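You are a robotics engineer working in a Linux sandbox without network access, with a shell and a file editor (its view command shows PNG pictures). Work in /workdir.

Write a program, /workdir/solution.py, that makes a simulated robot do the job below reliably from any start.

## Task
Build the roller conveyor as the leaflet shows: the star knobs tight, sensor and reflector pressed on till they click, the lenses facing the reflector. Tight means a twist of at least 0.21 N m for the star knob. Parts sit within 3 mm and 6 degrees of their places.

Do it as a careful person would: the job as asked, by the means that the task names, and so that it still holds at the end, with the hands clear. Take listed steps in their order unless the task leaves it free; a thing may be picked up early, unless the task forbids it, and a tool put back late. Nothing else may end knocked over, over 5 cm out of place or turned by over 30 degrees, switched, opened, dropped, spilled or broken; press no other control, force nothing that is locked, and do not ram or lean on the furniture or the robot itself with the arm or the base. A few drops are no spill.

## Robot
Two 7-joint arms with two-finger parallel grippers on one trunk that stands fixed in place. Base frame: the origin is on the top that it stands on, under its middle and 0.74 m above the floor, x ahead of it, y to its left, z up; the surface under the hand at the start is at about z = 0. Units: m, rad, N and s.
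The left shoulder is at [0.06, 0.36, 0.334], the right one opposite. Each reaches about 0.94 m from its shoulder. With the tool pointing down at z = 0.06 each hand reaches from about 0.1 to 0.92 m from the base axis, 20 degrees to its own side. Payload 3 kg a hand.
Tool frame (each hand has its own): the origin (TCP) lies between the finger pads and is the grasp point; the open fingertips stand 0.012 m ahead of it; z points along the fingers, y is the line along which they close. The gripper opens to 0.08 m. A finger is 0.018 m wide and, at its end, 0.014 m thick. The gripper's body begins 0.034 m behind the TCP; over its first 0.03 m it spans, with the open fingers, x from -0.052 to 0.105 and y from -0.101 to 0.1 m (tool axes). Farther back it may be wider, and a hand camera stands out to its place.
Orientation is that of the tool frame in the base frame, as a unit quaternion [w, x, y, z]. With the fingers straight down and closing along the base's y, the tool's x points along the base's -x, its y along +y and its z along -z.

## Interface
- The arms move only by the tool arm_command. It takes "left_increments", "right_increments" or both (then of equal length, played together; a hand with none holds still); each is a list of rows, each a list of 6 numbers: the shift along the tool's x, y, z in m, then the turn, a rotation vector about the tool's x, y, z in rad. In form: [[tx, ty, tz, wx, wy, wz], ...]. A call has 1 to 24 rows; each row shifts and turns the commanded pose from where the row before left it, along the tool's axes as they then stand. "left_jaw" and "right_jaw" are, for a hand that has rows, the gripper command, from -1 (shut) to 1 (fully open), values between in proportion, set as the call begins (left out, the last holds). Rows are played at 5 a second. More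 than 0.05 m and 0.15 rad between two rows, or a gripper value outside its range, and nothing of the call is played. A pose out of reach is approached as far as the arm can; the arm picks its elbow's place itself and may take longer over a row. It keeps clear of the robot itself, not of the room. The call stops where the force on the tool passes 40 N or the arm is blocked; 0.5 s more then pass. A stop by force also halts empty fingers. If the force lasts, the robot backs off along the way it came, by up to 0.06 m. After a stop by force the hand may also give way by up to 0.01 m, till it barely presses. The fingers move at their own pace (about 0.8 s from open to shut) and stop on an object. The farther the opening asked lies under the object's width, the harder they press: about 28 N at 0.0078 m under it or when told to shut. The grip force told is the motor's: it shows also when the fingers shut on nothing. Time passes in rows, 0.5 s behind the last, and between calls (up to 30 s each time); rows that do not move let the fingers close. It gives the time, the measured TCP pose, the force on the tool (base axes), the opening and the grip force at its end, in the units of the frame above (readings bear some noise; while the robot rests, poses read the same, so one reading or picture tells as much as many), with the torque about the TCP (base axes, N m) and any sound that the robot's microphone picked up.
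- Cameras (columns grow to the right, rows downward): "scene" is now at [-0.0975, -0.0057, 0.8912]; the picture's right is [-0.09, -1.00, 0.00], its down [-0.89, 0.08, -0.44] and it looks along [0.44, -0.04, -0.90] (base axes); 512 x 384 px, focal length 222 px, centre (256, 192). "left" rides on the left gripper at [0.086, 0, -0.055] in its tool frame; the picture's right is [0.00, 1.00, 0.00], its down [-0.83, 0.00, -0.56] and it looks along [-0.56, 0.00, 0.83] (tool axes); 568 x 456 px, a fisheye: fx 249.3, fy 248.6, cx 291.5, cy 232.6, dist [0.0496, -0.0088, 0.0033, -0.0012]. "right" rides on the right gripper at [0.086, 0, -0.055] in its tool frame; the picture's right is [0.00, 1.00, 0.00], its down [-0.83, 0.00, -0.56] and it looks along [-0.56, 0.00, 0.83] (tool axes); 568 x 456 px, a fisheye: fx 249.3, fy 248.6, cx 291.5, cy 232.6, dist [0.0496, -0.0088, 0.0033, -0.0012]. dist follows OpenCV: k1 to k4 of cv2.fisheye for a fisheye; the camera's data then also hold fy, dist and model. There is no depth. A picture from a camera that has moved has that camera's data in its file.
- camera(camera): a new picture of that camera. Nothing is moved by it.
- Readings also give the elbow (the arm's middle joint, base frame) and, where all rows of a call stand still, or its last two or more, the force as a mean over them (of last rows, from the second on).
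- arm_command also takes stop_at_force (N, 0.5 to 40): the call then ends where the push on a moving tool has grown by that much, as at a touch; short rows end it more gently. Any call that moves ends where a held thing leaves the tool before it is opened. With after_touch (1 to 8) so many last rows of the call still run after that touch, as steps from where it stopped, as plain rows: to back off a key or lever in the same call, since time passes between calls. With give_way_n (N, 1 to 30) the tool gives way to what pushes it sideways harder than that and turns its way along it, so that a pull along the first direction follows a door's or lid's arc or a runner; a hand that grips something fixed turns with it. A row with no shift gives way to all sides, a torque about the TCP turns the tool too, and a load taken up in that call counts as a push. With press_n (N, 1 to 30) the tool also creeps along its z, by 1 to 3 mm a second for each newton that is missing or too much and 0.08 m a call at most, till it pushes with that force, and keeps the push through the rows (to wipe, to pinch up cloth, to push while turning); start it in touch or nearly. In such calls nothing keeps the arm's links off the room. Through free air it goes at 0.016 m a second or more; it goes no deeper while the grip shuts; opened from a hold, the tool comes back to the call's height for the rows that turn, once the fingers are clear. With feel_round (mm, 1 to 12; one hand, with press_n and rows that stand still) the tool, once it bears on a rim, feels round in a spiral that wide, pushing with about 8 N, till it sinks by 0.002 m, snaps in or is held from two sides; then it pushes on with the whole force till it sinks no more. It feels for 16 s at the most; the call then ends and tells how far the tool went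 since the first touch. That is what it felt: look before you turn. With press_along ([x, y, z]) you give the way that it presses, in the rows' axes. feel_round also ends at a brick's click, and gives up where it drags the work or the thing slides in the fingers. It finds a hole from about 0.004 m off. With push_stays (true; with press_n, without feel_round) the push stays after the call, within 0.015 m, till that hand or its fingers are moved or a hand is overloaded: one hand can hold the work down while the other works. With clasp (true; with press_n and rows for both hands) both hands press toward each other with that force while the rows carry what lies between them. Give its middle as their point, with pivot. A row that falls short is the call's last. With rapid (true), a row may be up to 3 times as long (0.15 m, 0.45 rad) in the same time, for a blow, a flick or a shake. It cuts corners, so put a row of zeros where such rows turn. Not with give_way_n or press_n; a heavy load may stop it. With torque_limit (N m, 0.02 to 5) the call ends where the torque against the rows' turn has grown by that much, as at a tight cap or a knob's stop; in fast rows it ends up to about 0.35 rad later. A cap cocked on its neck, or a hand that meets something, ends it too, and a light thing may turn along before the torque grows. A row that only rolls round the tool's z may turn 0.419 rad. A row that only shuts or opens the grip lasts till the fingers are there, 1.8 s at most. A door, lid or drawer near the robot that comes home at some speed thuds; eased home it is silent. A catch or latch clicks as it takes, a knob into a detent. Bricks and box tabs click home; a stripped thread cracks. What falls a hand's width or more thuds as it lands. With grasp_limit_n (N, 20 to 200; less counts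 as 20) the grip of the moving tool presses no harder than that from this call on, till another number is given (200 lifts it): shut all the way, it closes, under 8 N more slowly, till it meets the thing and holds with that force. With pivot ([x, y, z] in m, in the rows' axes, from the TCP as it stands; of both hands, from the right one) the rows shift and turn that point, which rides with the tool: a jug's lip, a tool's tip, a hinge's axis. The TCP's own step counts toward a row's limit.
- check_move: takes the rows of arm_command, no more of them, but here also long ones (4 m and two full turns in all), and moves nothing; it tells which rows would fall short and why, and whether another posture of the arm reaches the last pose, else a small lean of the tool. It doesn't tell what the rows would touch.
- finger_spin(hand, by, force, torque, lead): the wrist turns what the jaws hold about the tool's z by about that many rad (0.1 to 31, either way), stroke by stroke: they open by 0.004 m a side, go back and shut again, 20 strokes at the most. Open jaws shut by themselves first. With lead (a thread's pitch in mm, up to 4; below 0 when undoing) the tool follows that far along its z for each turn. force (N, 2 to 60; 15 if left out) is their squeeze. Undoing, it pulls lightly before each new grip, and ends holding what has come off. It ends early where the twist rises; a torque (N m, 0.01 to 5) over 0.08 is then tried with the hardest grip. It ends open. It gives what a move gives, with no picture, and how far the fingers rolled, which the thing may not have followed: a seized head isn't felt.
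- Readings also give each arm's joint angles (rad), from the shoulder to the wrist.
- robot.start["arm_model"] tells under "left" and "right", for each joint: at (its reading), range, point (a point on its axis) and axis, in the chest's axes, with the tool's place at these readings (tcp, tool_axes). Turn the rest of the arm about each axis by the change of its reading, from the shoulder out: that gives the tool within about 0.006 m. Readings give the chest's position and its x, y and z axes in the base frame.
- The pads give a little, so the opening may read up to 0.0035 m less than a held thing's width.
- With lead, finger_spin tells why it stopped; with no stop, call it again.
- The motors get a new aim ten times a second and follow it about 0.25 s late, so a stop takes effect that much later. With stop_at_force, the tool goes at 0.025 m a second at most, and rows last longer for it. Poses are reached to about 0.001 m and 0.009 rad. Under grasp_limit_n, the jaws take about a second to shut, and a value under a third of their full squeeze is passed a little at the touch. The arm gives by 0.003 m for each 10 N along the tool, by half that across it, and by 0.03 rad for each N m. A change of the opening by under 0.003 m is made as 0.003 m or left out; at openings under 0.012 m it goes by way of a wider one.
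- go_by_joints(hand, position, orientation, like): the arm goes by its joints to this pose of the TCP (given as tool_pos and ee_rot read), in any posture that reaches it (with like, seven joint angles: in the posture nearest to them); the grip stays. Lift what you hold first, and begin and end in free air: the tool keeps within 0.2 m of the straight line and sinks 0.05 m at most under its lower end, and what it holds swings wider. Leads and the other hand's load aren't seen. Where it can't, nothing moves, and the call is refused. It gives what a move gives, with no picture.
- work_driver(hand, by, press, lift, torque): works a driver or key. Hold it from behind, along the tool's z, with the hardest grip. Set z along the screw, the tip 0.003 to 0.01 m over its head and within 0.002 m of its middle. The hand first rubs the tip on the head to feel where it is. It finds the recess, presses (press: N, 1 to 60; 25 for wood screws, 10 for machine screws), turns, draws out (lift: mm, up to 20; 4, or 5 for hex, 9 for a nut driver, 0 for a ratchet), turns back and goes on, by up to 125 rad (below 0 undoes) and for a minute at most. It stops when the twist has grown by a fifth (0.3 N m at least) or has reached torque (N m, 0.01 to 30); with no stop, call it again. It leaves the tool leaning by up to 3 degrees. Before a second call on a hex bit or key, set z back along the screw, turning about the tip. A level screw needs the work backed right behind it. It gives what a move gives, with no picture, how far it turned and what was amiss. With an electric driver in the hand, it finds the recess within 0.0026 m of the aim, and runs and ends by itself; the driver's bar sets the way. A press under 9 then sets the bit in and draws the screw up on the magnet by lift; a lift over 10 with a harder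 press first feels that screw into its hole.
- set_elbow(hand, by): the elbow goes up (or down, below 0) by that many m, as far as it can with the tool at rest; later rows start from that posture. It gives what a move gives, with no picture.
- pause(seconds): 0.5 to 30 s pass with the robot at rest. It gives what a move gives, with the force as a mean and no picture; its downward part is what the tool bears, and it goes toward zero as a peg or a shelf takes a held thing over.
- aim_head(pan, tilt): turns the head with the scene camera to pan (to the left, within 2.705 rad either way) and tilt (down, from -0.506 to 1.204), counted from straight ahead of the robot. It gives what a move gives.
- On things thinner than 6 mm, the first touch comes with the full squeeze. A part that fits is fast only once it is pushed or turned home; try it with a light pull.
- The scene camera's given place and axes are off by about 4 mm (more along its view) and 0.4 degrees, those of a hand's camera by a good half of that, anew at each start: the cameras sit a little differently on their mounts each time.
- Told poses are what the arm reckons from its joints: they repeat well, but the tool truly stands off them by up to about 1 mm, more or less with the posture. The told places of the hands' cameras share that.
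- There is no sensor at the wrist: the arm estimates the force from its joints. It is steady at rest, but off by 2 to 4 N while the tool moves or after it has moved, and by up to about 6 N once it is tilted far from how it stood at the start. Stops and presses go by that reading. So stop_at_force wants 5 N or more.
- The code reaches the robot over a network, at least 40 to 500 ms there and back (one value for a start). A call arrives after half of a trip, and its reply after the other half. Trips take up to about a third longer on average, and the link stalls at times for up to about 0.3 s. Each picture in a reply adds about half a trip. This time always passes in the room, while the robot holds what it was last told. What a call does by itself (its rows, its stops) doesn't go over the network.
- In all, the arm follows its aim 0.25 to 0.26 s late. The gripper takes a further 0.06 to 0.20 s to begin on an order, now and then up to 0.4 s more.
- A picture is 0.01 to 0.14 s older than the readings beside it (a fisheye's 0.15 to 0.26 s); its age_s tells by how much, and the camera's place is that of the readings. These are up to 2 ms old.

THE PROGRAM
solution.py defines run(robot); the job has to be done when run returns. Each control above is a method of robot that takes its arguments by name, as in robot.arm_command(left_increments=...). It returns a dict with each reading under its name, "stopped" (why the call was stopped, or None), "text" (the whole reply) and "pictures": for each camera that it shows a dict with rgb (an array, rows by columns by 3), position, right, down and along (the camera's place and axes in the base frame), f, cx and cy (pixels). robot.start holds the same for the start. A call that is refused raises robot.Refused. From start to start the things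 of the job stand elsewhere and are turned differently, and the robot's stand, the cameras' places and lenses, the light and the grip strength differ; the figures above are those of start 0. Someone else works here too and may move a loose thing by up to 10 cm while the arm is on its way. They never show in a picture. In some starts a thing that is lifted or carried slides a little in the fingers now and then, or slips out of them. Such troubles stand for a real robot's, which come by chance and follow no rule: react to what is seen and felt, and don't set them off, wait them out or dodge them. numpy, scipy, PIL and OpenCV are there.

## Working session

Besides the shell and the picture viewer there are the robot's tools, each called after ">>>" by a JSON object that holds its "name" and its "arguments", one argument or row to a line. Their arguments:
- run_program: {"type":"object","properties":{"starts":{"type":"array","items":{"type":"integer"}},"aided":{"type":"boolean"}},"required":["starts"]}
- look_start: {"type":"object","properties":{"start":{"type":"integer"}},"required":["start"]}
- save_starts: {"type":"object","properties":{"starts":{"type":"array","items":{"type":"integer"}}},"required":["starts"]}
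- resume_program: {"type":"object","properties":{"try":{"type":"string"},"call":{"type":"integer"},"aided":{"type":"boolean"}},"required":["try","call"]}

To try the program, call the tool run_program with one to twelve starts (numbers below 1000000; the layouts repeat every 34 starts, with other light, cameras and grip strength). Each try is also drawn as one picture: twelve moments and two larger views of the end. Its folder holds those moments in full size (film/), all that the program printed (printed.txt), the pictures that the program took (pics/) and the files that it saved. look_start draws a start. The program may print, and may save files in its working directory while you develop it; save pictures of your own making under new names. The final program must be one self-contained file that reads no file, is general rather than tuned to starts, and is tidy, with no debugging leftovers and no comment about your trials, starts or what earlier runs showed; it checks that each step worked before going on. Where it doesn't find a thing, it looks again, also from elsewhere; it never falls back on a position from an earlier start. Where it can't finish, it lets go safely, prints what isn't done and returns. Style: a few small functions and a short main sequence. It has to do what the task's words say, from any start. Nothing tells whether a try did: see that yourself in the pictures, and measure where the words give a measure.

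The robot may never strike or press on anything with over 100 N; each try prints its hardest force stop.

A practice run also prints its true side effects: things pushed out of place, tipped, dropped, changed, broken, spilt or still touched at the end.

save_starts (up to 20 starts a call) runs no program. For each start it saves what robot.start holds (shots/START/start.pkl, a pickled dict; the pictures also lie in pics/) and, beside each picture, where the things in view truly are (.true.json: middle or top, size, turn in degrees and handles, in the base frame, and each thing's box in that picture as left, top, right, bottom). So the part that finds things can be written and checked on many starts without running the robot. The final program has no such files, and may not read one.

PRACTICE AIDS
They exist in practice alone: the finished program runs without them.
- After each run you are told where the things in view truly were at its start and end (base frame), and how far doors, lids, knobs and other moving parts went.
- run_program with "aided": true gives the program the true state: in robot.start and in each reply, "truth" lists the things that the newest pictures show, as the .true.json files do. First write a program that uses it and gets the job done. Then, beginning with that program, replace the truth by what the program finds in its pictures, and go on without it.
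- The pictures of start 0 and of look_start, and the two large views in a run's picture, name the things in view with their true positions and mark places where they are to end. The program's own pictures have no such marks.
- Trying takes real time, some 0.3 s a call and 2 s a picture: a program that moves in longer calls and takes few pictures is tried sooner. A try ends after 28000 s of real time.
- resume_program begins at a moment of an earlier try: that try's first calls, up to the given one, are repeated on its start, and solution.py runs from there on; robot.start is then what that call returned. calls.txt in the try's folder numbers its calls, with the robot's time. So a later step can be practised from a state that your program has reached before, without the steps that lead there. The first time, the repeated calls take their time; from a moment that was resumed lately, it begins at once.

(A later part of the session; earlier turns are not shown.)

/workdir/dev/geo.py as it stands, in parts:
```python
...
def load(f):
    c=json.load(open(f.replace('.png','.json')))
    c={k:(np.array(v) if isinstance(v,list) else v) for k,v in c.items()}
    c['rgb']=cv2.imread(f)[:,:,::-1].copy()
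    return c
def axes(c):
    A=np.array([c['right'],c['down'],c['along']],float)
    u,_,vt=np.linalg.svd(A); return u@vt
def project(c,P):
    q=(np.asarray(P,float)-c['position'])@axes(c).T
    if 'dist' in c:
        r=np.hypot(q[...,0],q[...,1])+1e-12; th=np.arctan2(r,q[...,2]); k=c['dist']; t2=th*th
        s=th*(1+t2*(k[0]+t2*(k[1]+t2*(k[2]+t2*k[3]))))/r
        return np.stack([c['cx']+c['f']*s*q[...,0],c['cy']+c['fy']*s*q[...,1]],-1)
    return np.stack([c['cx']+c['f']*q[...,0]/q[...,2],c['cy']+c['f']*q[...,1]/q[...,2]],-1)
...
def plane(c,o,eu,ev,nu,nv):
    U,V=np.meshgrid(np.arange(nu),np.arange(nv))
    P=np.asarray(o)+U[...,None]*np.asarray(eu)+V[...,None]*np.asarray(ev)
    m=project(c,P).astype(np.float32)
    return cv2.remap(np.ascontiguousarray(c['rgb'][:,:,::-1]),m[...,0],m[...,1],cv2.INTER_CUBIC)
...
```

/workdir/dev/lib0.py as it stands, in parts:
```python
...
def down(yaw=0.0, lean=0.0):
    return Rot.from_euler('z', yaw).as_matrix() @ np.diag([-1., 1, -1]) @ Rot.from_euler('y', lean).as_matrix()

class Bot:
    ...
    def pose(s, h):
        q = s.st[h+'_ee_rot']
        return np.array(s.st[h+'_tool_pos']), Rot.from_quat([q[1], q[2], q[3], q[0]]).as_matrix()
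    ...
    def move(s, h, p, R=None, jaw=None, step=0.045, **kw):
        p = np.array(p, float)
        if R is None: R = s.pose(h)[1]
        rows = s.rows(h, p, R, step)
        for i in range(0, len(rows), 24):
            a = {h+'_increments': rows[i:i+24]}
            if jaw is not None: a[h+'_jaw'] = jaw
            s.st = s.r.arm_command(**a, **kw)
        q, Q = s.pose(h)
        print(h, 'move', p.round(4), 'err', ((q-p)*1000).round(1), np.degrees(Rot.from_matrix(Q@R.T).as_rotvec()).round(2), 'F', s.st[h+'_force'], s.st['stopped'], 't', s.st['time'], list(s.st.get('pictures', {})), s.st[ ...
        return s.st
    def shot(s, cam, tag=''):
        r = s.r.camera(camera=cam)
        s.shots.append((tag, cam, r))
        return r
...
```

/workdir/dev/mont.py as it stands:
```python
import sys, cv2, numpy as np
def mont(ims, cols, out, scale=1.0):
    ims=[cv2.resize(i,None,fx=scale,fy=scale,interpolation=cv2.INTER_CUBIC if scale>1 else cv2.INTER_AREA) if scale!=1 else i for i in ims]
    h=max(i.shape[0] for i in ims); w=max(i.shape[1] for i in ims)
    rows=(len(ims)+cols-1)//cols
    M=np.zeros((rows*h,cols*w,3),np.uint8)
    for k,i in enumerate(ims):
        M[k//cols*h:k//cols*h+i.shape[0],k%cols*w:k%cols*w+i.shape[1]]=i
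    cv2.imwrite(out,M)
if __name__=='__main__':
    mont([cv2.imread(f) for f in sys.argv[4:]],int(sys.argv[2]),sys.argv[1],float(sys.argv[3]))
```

View /workdir/v/a.png

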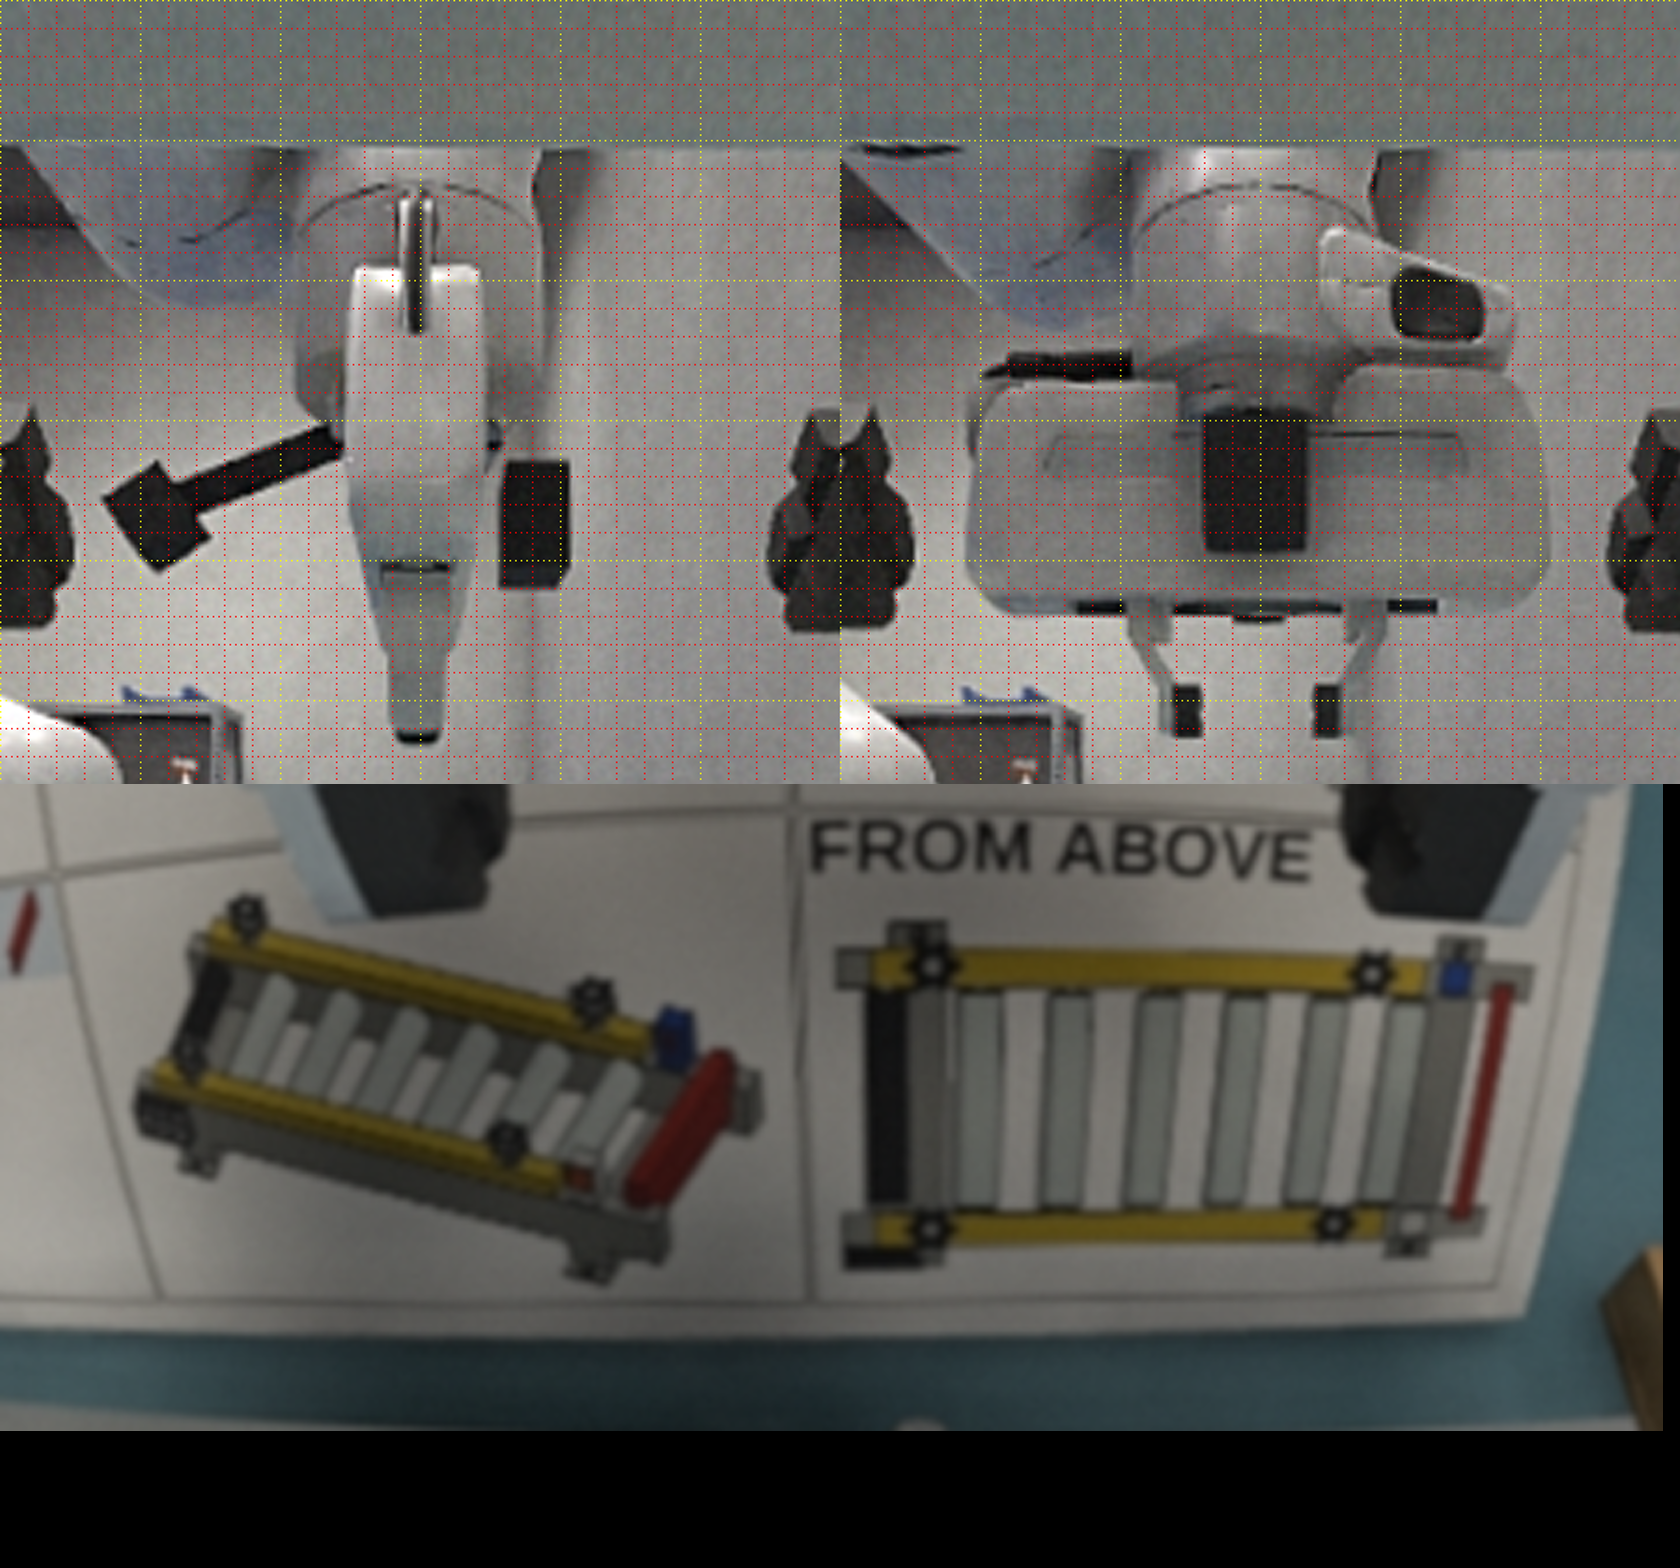

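```bash
cd /workdir
cat > dev/kin.py <<'E'
import numpy as np
from scipy.spatial.transform import Rotation as Rot
class Kin:
    def __init__(s,m,chest=(0,0,0.3339)):
        s.at=np.array(m['at']); s.lo,s.hi=np.array(m['range']).T
        s.pt=np.array(m['point'])+chest; s.ax=np.array(m['axis']); s.ax/=np.linalg.norm(s.ax,axis=1)[:,None]
        s.tcp=np.array(m['tcp'])+chest; s.R=np.array(m['tool_axes']).T
    def fk(s,q):
        R=np.eye(3); t=np.zeros(3); P=[];A=[]
        for i in range(7):
            P.append(R@s.pt[i]+t); A.append(R@s.ax[i])
            Ri=Rot.from_rotvec(s.ax[i]*(q[i]-s.at[i])).as_matrix()
            t=t+R@(s.pt[i]-Ri@s.pt[i]); R=R@Ri
        p=R@s.tcp+t; A=np.array(A); P=np.array(P)
        return p,R@s.R,np.vstack([np.cross(A,p-P).T,A.T]),P
E
python3 - <<'E'
import sys; sys.path.insert(0,'dev')
from geo import *; from kin import *
import re
np.set_printoptions(precision=3,suppress=True,linewidth=200)
st=pickle.load(open('shots/0/start.pkl','rb'))
K=Kin(st['arm_model']['left'])
q=np.array(st['left_joint angles'])
for l in open('runs/003_start0/printed.txt'):
    if not l.startswith('left move'): continue
    q1=np.array(eval(l[l.rindex('['):]))
    p=np.array(re.search(r'move \[(.*?)\]',l).group(1).split(),float)+np.array(re.search(r'err \[(.*?)\]',l).group(1).split(),float)/1000
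    p1,R1,_,_=K.fk(q1)
    p0,R0,_,_=K.fk(q); w=Rot.from_matrix(R0.T@R1).as_rotvec(); qq=q.copy()
    for t in np.linspace(0,1,100):
        a,R,J,_=K.fk(qq); e=np.r_[p0+t*(p1-p0)-a,Rot.from_matrix(R0@Rot.from_rotvec(w*t).as_matrix()@R.T).as_rotvec()]
        qq+=np.linalg.pinv(J)@e
    print('fk err',(p1-p)*1000,'sim-real',qq-q1); q=q1
for s in range(0,34,6):
    st=pickle.load(open(f'shots/{s}/start.pkl','rb')); m=st['arm_model']['left']; K=Kin(m)
    p,R,J,P=K.fk(np.zeros(7)); print(s,p,P[[0,3,5,6]].ravel(), st['chest position'])
    c=st['pictures']['left']; qu=st['left_ee_rot']; R=Rot.from_quat(np.roll(qu,-1)).as_matrix()
    print('    ',R.T@(c['position']-st['left_tool_pos'])*1000, R.T@c['along'],R.T@c['right'], c['f'],c['fy'],c['cx'],c['cy'],c['dist'])
print(J[3:].T)
E
```

```text
fk err [ 0.266  1.071 -0.488] sim-real [ 0.002  0.    -0.002  0.    -0.    -0.     0.   ]
fk err [-0.206 -0.905  0.211] sim-real [-0.002 -0.     0.002  0.     0.    -0.    -0.   ]
fk err [ 0.283  0.147 -0.051] sim-real [ 0.002 -0.    -0.002  0.     0.    -0.    -0.   ]
fk err [0.632 0.181 0.535] sim-real [-0.017  0.006  0.02  -0.001 -0.011  0.008  0.005]
fk err [-0.056  0.086  0.093] sim-real [ 0.007 -0.005 -0.008  0.001  0.008 -0.004 -0.005]
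fk err [ 0.563  0.108 -0.173] sim-real [ 0.006 -0.004 -0.007  0.001  0.007 -0.003 -0.004]
fk err [-0.526  0.303 -0.535] sim-real [-0.012 -0.011  0.017  0.001  0.025 -0.003 -0.018]
fk err [-0.143  0.075 -0.215] sim-real [-0.017  0.01   0.015 -0.002 -0.018  0.005  0.013]
fk err [0.528 0.232 0.221] sim-real [ 0.003 -0.003 -0.004  0.     0.004 -0.001 -0.003]
fk err [-0.41  -0.066  0.19 ] sim-real [-0.008  0.009  0.013 -0.001 -0.012  0.003  0.007]
fk err [-0.043  0.446 -0.035] sim-real [ 0.098  0.091 -0.077  0.007 -0.105 -0.03   0.077]
fk err [-0.152  0.308 -0.371] sim-real [-0.005 -0.002  0.004 -0.     0.003  0.001 -0.003]
0 [-0.028  0.36   1.241] [ 0.06   0.36   0.334  0.142  0.36   0.65   0.06   0.36   1.034 -0.028  0.36   1.141] [-0.0, 0.0, 0.3339]
     [ 85.699   0.371 -54.8  ] [-0.562 -0.     0.827] [0.001 1.    0.001] 249.3 248.6 291.5 232.6 [ 0.05  -0.009  0.003 -0.001]
6 [-0.028  0.36   1.241] [ 0.06   0.36   0.334  0.143  0.36   0.65   0.06   0.36   1.034 -0.028  0.36   1.141] [-0.0001, -0.0, 0.334]
     [ 85.3  -0.1 -54.8] [-0.561 -0.001  0.828] [-0.001  1.     0.   ] 249.3 248.6 291.5 232.6 [ 0.05  -0.009  0.003 -0.001]
12 [-0.028  0.36   1.241] [ 0.06   0.36   0.334  0.142  0.36   0.65   0.06   0.36   1.034 -0.028  0.36   1.141] [0.0, 0.0002, 0.3339]
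     [ 85.491   0.071 -54.571] [-0.562 -0.001  0.827] [-0.  1.  0.] 249.3 248.6 291.5 232.6 [ 0.05  -0.009  0.003 -0.001]
18 [-0.028  0.36   1.241] [ 0.06   0.36   0.334  0.143  0.36   0.65   0.06   0.36   1.034 -0.028  0.36   1.141] [-0.0002, -0.0, 0.3339]
     [ 85.6   0.3 -54.5] [-0.563  0.003  0.827] [ 0.001  1.    -0.003] 249.3 248.6 291.5 232.6 [ 0.05  -0.009  0.003 -0.001]
24 [-0.028  0.36   1.241] [ 0.06   0.36   0.334  0.142  0.36   0.65   0.06   0.36   1.034 -0.028  0.36   1.141] [0.0001, -0.0001, 0.3341]
     [ 85.9   0.3 -54.7] [-0.563  0.001  0.827] [ 0.002  1.    -0.   ] 249.3 248.6 291.5 232.6 [ 0.05  -0.009  0.003 -0.001]
30 [-0.028  0.36   1.241] [ 0.06   0.36   0.334  0.143  0.36   0.65   0.06   0.36   1.034 -0.028  0.36   1.141] [-0.0, -0.0, 0.334]
     [ 85.6     0.271 -54.5  ] [-0.563  0.001  0.827] [-0.001  1.    -0.001] 249.3 248.6 291.5 232.6 [ 0.05  -0.009  0.003 -0.001]
[[ 0.  0. -1.]
 [ 0.  1.  0.]
 [-0.  0. -1.]
 [-0.  1. -0.]
 [-0.  0. -1.]
 [-0.  1.  0.]
 [-0.  0. -1.]]
```

```bash
cd /workdir; python3 - <<'E'
import sys; sys.path.insert(0,'dev')
from geo import *; from mont import mont
ims=[]
for s in range(34):
    c=pickle.load(open(f'shots/{s}/start.pkl','rb'))['pictures']['scene']
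    im=plane(c,[0.62,0.40,0.06],[0,-0.002,0],[-0.002,0,0],360,200)
    for c2 in ('scene','left','right'):
      for t in json.load(open(f'shots/{s}/pics/000_{c2}.true.json'))['things']:
        if t['name']=='star knob':
            cv2.circle(im,(int((0.40-t['centre'][1])/0.002),int((0.62-t['centre'][0])/0.002)),8,(0,0,255),1)
    cv2.putText(im,str(s),(5,15),0,0.5,(0,0,255),1); ims.append(im)
mont(ims,5,'v/a.png',1.08)
E
```

```text
(no output)
```

View /workdir/v/a.png

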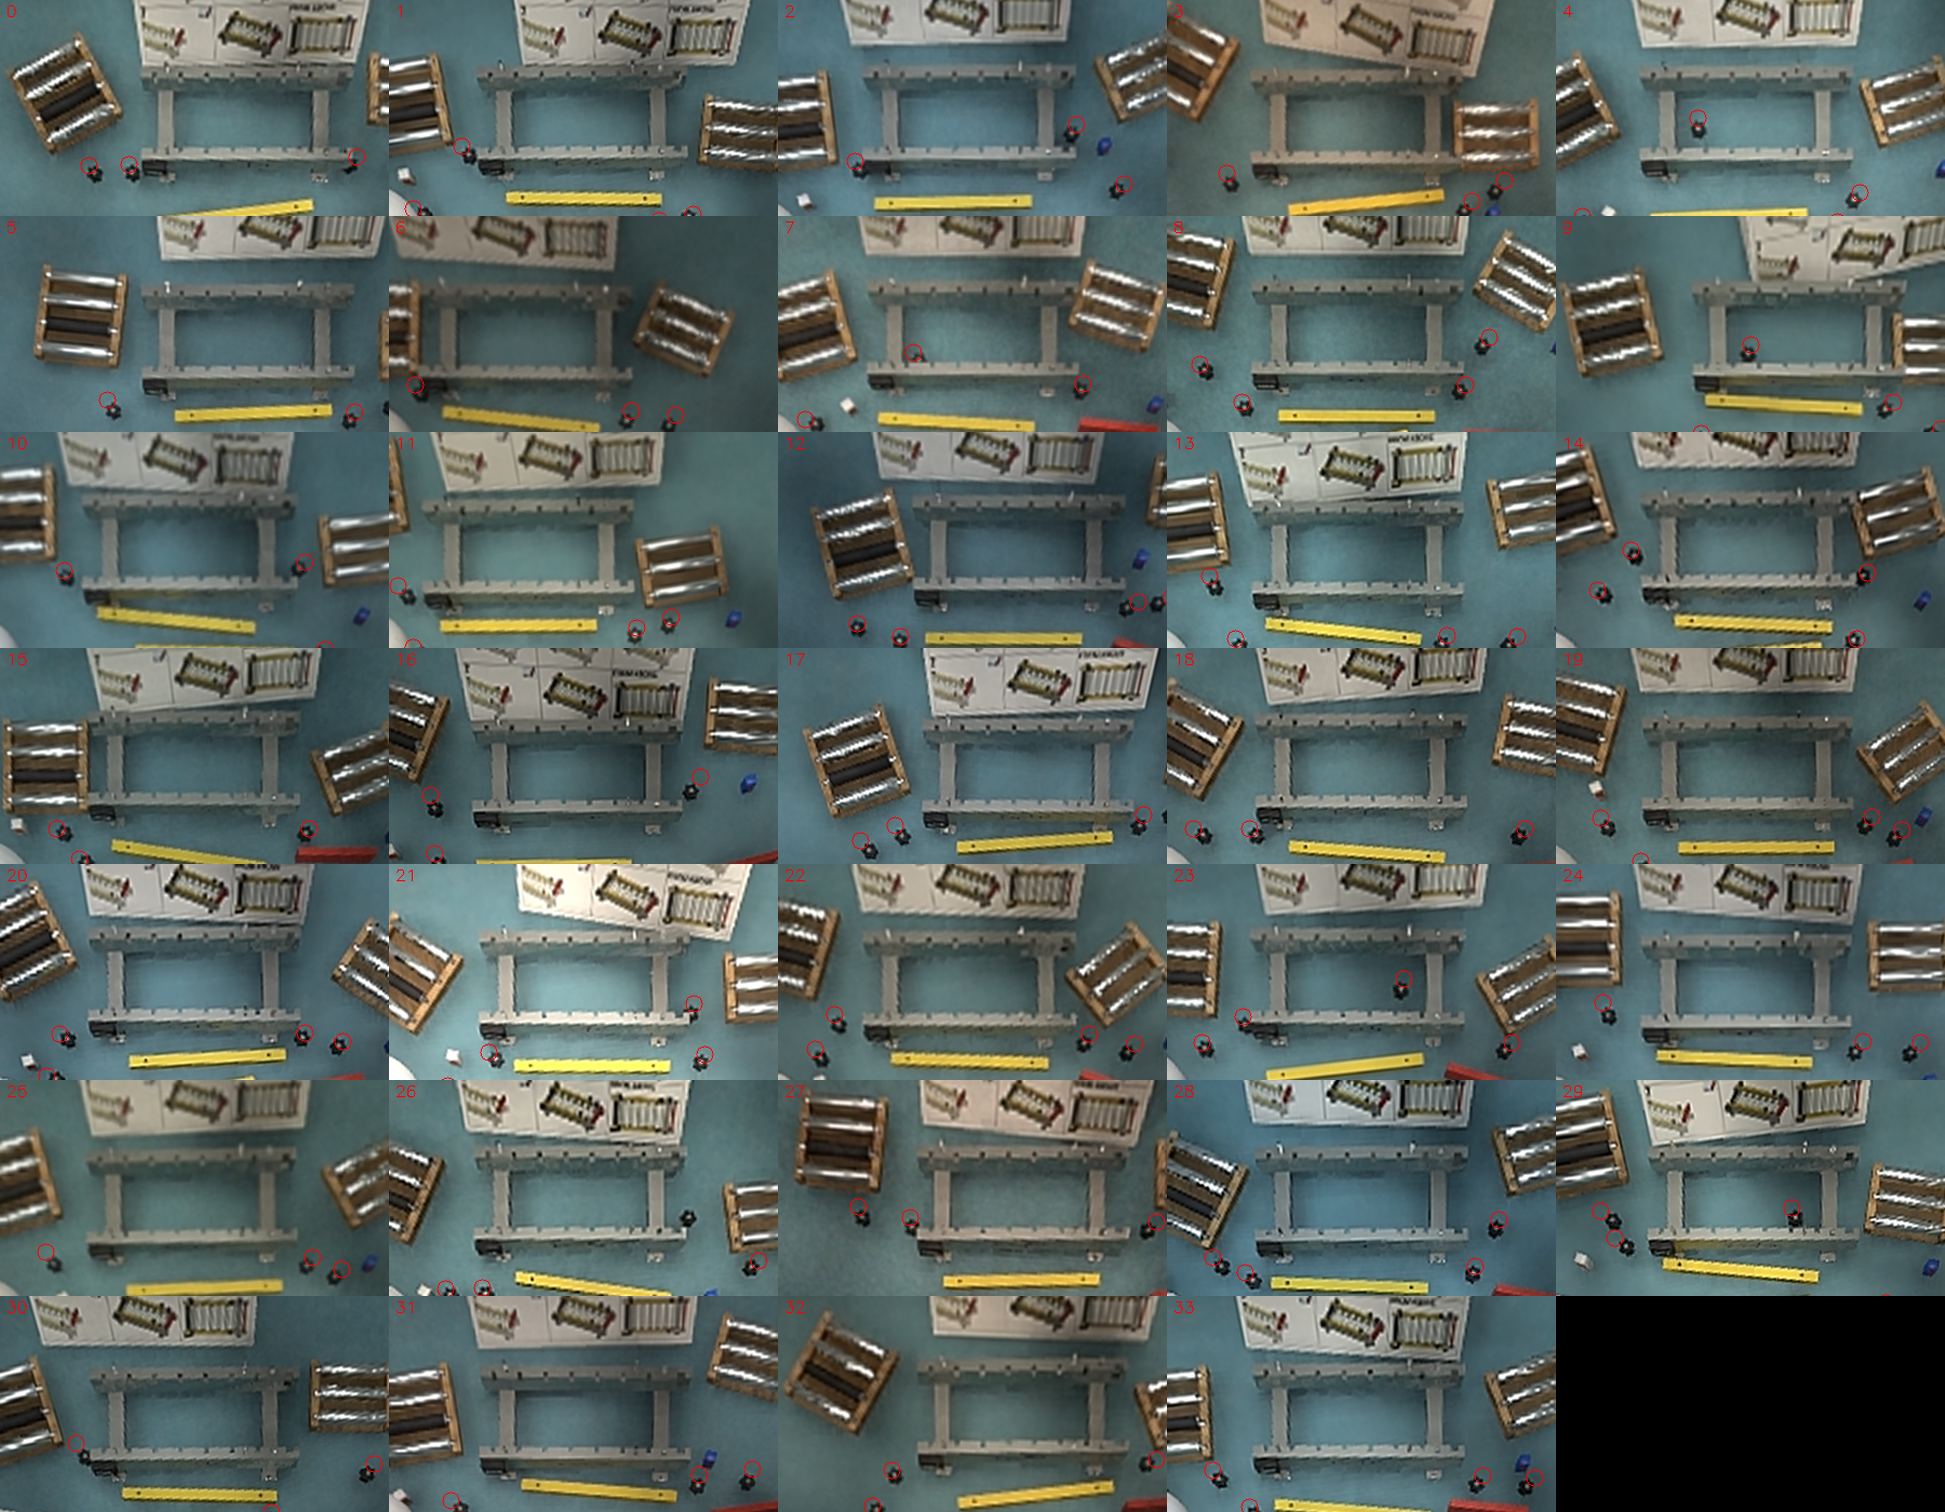

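```bash
cd /workdir
python3 - <<'E'
import sys; sys.path.insert(0,'dev')
from geo import *; from mont import mont
S=pickle.load(open('runs/004_start0/shots.pkl','rb')); C=[r['pictures'][c] for t,c,r in S]
S=pickle.load(open('runs/003_start0/shots.pkl','rb')); D=[r['pictures'][c] for t,c,r in S]
def grid(im,step=20):
    im=im.copy()
    for x in range(0,im.shape[1],step): im[::5,x]=(0,255,255) if x%(5*step)==0 else (0,0,255)
    for y in range(0,im.shape[0],step): im[y,::5]=(0,255,255) if y%(5*step)==0 else (0,0,255)
    return im
def g(im): return (255*(im/255.)**0.7).astype(np.uint8)
ims=[]
# outer face of the near rail x=0.3185 ; 0.25mm/px ; origin y=0.17, z=0.1
ims.append(grid(g(plane(D[7],[0.3185,0.17,0.1],[0,-0.00025,0],[0,0,-0.00025],900,440)),40))
ims.append(grid(g(plane(D[6],[0.3185,-0.06,0.1],[0,-0.00025,0],[0,0,-0.00025],900,440)),40))
# mid plane near rail
ims.append(grid(g(plane(D[7],[0.329,0.17,0.1],[0,-0.00025,0],[0,0,-0.00025],900,440)),40))
ims.append(grid(g(plane(D[6],[0.329,-0.06,0.1],[0,-0.00025,0],[0,0,-0.00025],900,440)),40))
# inner face far rail
ims.append(grid(g(plane(D[3],[0.4705,0.17,0.1],[0,-0.00025,0],[0,0,-0.00025],900,440)),40))
ims.append(grid(g(plane(D[4],[0.4705,-0.06,0.1],[0,-0.00025,0],[0,0,-0.00025],900,440)),40))
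# end view y=-0.2565 from right cam
ims.append(grid(g(plane(C[13],[0.29,-0.2565,0.1],[0.00025,0,0],[0,0,-0.00025],900,440)),40))
ims.append(grid(g(plane(C[9],[0.50,0.138,0.1],[-0.00025,0,0],[0,0,-0.00025],900,440)),40))
mont(ims,2,'v/a.png',1)
E
```

```text
(no output)
```

View /workdir/v/a.png

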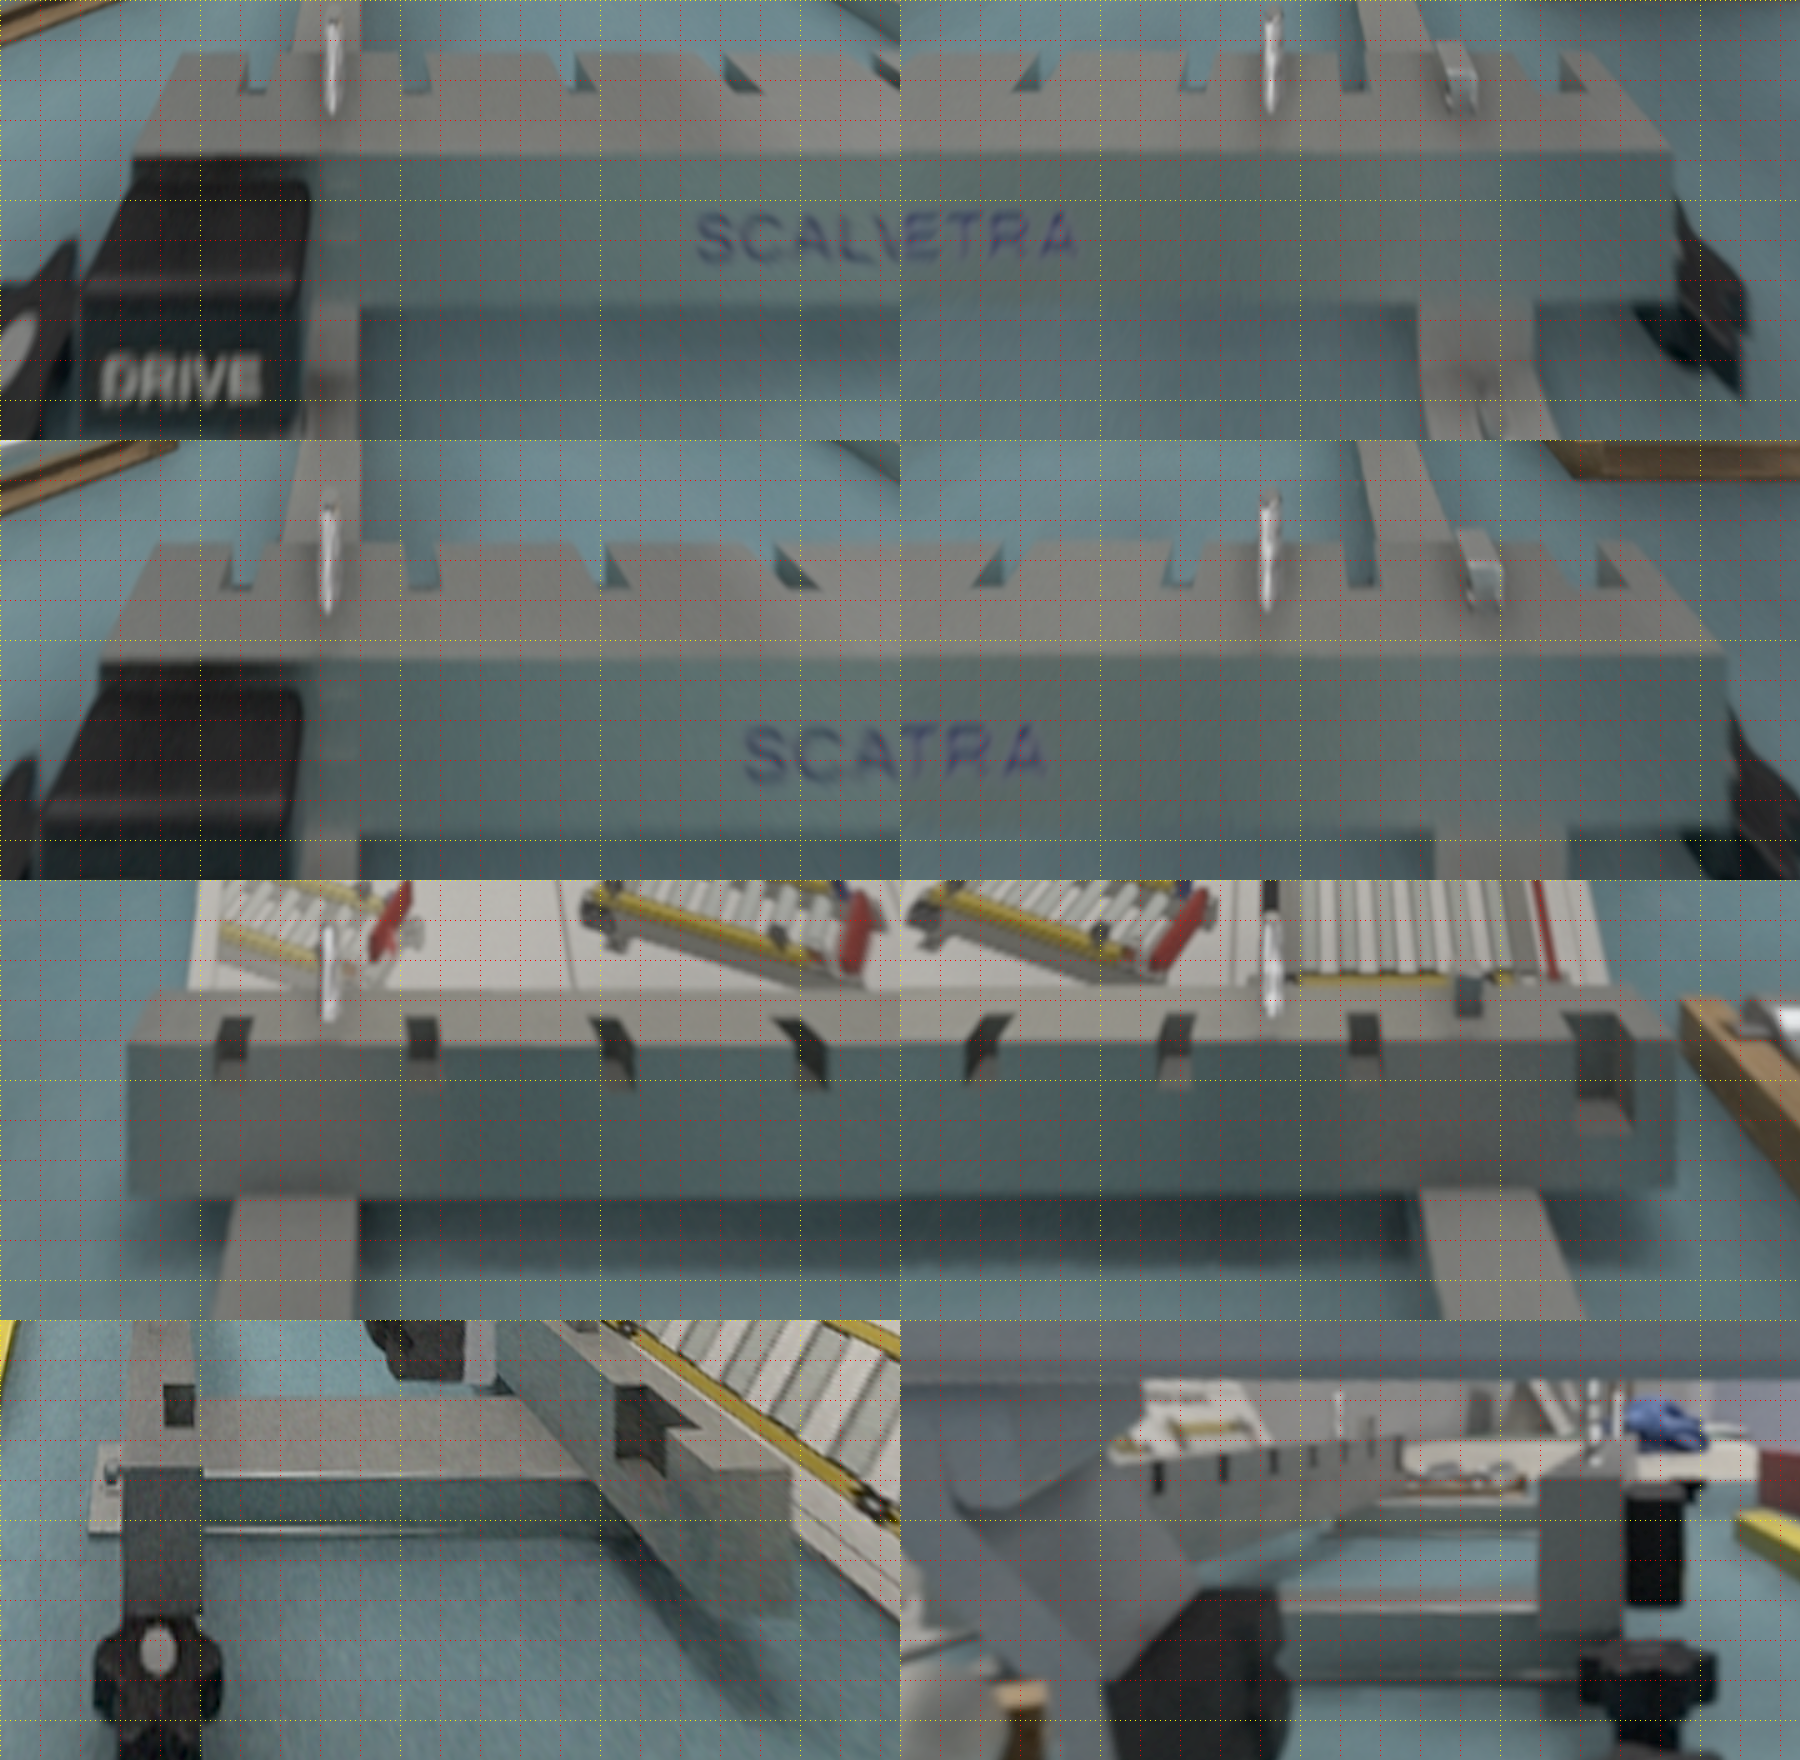

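```bash
cd /workdir; cat > dev/ba.py <<'E'
import sys; sys.path.insert(0,'dev')
from geo import *; from mont import mont
from scipy.spatial.transform import Rotation as Rot
from scipy.optimize import least_squares
np.set_printoptions(precision=2,suppress=True,linewidth=200)
def hidden(c,P,boxes):
    d=P-c; out=np.zeros(len(P),bool)
    for lo,hi in boxes:
        with np.errstate(all='ignore'):
            a=(np.array(lo)-c)/d; b=(np.array(hi)-c)/d
        t0=np.minimum(a,b).max(1); t1=np.maximum(a,b).min(1)
        out|=(t0<t1)&(t0<1)&(t1>0)
    return out
G0=dict(L=.394,gap=.130,w=.022,pitch=.0484,nw=.008,nd=.010,n0=.171,sc=-.179,sw=.015,sd=.010,h=.038,nz=.0115,sz=.022,pc=-.148,pw=.008,ph=.011,pv=.076,s0=.147,s1=-.094,sv=.076,sh=.028,sr=.003)
def model(g):
    S=[]
    def seg(a,b,n,tag):
        a=np.array(a);b=np.array(b)
        for t in (np.arange(n)+1)/(n+1): S.append((a+t*(b-a),(b-a)/np.linalg.norm(b-a),tag))
    for s in (-1,1):
        i=s*g['gap']/2;o=i+s*g['w'];L=g['L']/2
        seg((o,-L,0),(o,L,0),40,0)
        seg((o,-L,-g['h']),(o,L,-g['h']),20,1); seg((i,-L,-g['h']),(i,L,-g['h']),20,1)
        for e in(-L,L): seg((i,e,0),(o,e,0),4,0)
        N=[(g['n0']-k*g['pitch'],g['nw']/2,g['nd'],g['nz']) for k in range(7)]+[(g['sc'],g['sw']/2,g['sd'],g['sz'])]
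        prev=L
        for c,hw,d,z in N:
            seg((i,prev,0),(i,c+hw,0),4,0); prev=c-hw
            for e in(-hw,hw): seg((i,c+e,0),(i+s*d,c+e,0),3,0); seg((i,c+e,0),(i,c+e,-z),2,2)
            seg((i+s*d,c-hw,0),(i+s*d,c+hw,0),2,0); seg((i,c-hw,-z),(i,c+hw,-z),2,2)
        v=s*g['pv'];h=g['pw']/2
        for e in(-h,h):
            seg((v+e,g['pc']-h,g['ph']),(v+e,g['pc']+h,g['ph']),3,3); seg((v-h,g['pc']+e,g['ph']),(v+h,g['pc']+e,g['ph']),3,3)
    return np.array([s[0] for s in S]),np.array([s[1] for s in S]),np.array([s[2] for s in S])
def search(c,P,T,reach):
    uv=project(c,P); t=project(c,P+1e-4*T)-uv; t/=np.linalg.norm(t,axis=1)[:,None]+1e-12; n=t[:,::-1]*[1,-1]
    s=np.arange(-reach-1,reach+1.01,0.5)
    pr=0
    for k in(-1,0,1):
        m=(uv[:,None]+s[None,:,None]*n[:,None]+k*t[:,None]).astype(np.float32)
        pr=pr+cv2.remap(c['img'],m[...,0],m[...,1],cv2.INTER_CUBIC)
    g=np.linalg.norm(pr[:,2:]-pr[:,:-2],axis=2)/3; s=s[1:-1]
    pk=(g[:,1:-1]>=g[:,:-2])&(g[:,1:-1]>=g[:,2:])
    k=np.argmax(g[:,1:-1]*pk*np.exp(-(s[1:-1]/reach)**2),1)+1; r=np.arange(len(k))
    a,b,cc=g[r,k-1],g[r,k],g[r,k+1]
    off=s[k]+0.25*(a-cc)/np.minimum(a-2*b+cc,-1e-6)
    return uv+off[:,None]*n,n,np.clip(b/15,0,1)*pk[r,k-1]*(b>4)
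if __name__=='__main__':
    S=pickle.load(open('runs/004_start0/shots.pkl','rb')); C=[r['pictures'][c] for t,c,r in S]
    S=pickle.load(open('runs/003_start0/shots.pkl','rb')); D=[r['pictures'][c] for t,c,r in S]
    V=D[1:]+C[:9]
    for c in V: c['img']=cv2.GaussianBlur(c['rgb'].astype(np.float32),(0,0),0.6); c['A']=axes(c)
    keys=[k for k in G0 if k not in('s0','s1','sv','sh','sr')]
    def unpack(x):
        g=dict(G0); g.update({k:G0[k]+x[10+i]*1e-3 for i,k in enumerate(keys)})
        R=Rot.from_euler('z',x[3]*1e-2).as_matrix(); o=np.array([.405,-.0595,.06])+x[:3]*1e-3
        cs=[]
        for j,c in enumerate(V):
            e=x[10+len(keys)+3*j:][:3]
            A=Rot.from_rotvec(x[7:10]*1e-2).as_matrix()@c['A']
            cs.append(dict(c,position=c['position']+c['A'].T@x[4:7]*1e-3+e*1e-3,right=A[0],down=A[1],along=A[2]))
        return g,R,o,cs
    x=np.zeros(10+len(keys)+3*len(V))
    for reach in (5,4,3,2,2,1.5):
        g,R,o,cs=unpack(x); P,T,tag=model(g); W=P@R.T+o; obs=[]
        for c in cs:
            bx=[((s*.076-.0103,-.1965,-.0372),(s*.076+.0103,.1965,-.0007)) for s in(-1,1)]
            ok=~hidden(R.T@(c['position']-o),P,bx)|((tag==2)&(np.sign(P[:,0])*(c['position'][0]-o[0]-P[:,0])<0))
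            uv=project(c,W); ok&=(np.hypot(uv[:,0]-291,uv[:,1]-232)<270)&(uv[:,1]>5)&(uv[:,1]<370)&(uv[:,0]<560)&~((uv[:,1]>285)&(abs(abs(uv[:,0]-291)-140)<65))
            t,n,w=search(c,W,T@R.T,reach); obs.append((t,n,w*ok))
        def res(x):
            g,R,o,cs=unpack(x); P,T,tag=model(g); W=P@R.T+o
            r=[(((project(c,W)-t)*n).sum(1)*w)[w>0] for c,(t,n,w) in zip(cs,obs)]
            return np.concatenate(r+[x[:10+len(keys)]*0.02,x[10+len(keys):]*0.6])
        s=least_squares(res,x,loss='cauchy',f_scale=0.4,max_nfev=6,diff_step=None); x=s.x
        print(reach,np.median(abs(s.fun)),x[:10])
    g,R,o,cs=unpack(x); print(o,{k:round(float(v)*1000,2) for k,v in g.items()}); print(x[10+len(keys):].reshape(-1,3).T)
    pickle.dump((g,R,o,cs),open('dev/ba.pkl','wb'))
E
time python3 dev/ba.py
```

```text
5 0.18718128073001872 [ 1.33  0.53  0.05  0.27 -0.51  0.79  1.21 -0.25 -0.03  0.08]
4 0.15660442815232659 [ 1.41  0.57  0.12  0.2  -0.34  0.97  1.2  -0.28  0.03  0.03]
3 0.14912119993623857 [ 2.58  2.41  0.45  0.12  1.49  2.    2.14 -0.3   0.08 -0.04]
2 0.14534941088019007 [ 2.59  2.68  0.47  0.11  1.77  2.02  2.15 -0.3   0.08 -0.04]
2 0.14589174291374454 [ 2.59  2.66  0.47  0.11  1.76  2.02  2.15 -0.3   0.08 -0.04]
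1.5 0.14312136931199212 [ 2.6   2.67  0.47  0.11  1.76  2.03  2.15 -0.3   0.08 -0.04]
[ 0.41 -0.06  0.06] {'L': 392.57, 'gap': 129.61, 'w': 21.32, 'pitch': 48.0, 'nw': 8.34, 'nd': 9.92, 'n0': 170.08, 'sc': -178.0, 'sw': 14.68, 'sd': 9.95, 'h': 37.9, 'nz': 11.9, 'sz': 23.68, 'pc': -146.14, 'pw': 8.12, 'ph': 11.22, 'pv': 75.99, 's0': 147.0, 's1': -94.0, 'sv': 76.0, 'sh': 28.0, 'sr': 3.0}
[[ 0.29 -0.09  0.61 -0.42  0.08 -0.17  0.17  0.17 -0.12 -0.09  0.35 -0.15 -0.75 -0.06 -0.12 -0.06  0.28 -0.16  0.14]
 [ 0.59 -0.26 -0.5  -0.09 -0.07 -0.1   0.08  0.05  0.04  0.6   0.04 -0.13  0.14 -0.25 -0.46 -0.59  0.48  0.6   0.13]
 [ 0.13  0.21  0.57  0.29  0.1   0.1   0.07 -0.28  0.02  0.09 -0.02 -0.08 -0.27 -0.04 -0.14  0.19 -0.32 -0.26 -0.26]]
real	0m15.215s
user	0m17.740s
sys	0m0.405s
```

```bash
cd /workdir
cat dev/lib0.py dev/kin.py > solution.py; cat >> solution.py <<'E'

def ik(K, q, p, R):
    q = q.copy()
    for _ in range(100):
        a, Q, J, _ = K.fk(q)
        e = np.r_[p-a, Rot.from_matrix(R@Q.T).as_rotvec()]
        d = J.T@np.linalg.solve(J@J.T+1e-4*np.eye(6), e)
        q = np.clip(q+d*min(1, 0.3/np.abs(d).max()), K.lo+.05, K.hi-.05)
    return q, np.linalg.norm(e)

def run(robot):
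    np.set_printoptions(precision=4, suppress=True, linewidth=200)
    b = Bot(robot)
    b.move('right', [0.45, -0.45, 0.35], down())
    b.move('left', [0.42, 0.05, 0.16], down())
    def show(tag):
        p, R = b.pose('left'); print(tag, (p-[0.42, 0.05, 0.16])*1000, np.degrees(Rot.from_matrix(R@down().T).as_rotvec()), b.st['left_force'], b.st['time'])
    for i in range(3):
        b.st = robot.pause(seconds=0.5); show('pause')
    for i in range(3):
        b.st = robot.arm_command(left_increments=[[0]*6]); show('zero')
    for d in [0.0003]*5+[-0.0003]*5+[0.001]*3+[-0.001]*3+[0.005, -0.005]:
        b.st = robot.arm_command(left_increments=[[0, d, 0, 0, 0, 0]]); show('y %g' % d)
    for d in [0.002]*5+[-0.002]*5:
        b.st = robot.arm_command(left_increments=[[0, 0, 0, 0, 0, d]]); show('rz %g' % d)
    for i in range(3):
        r = b.shot('left'); c = r['pictures']['left']; print(c['position'], c['right'], c['down'])
    K = Kin(robot.start['arm_model']['left'])
    b.move('left', [0.42, 0.15, 0.25], down())
    for p, yaw, q0 in [([0.42, 0.05, 0.2], 0, [0.7, 0, 0, 2.4, 0, .8, .7]), ([0.42, 0.05, 0.2], 0.5, [0.2, 0.2, 0.5, 2.4, 0, .8, .7]), ([0.23, 0.45, 0.15], 0, [-0.8, -0.5, 0, 2.9, 1.8, .4, -2]), ([0.42, 0.05, 0.2], 0, [0.7, 0, 0, 2.4, 0, .8, .7])]:
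        q, e = ik(K, np.array(q0, float), np.array(p), down(yaw))
        print('want', q, e)
        try:
            b.st = robot.go_by_joints(hand='left', position=p, orientation=[float(v) for v in np.roll(Rot.from_matrix(down(yaw)).as_quat(), 1)], like=[float(v) for v in q])
            print('got', np.array(b.st['left_joint angles']), b.st['left_tool_pos'], b.st['time'], b.st['stopped'], [k for k in b.st if not k.startswith(('left', 'right'))])
        except robot.Refused as ex:
            print('refused', ex)
    print(b.st['text'])
    r = robot.check_move(left_increments=[[0, 0, 0.1, 0, 0, 0], [0.3, 0.3, 0, 0, 0, 0]]); print(r)
    r = robot.check_move(left_increments=[[0, 0, 0.1, 0, 0, 0]]); print(r)
E
```

```text
(no output)
```

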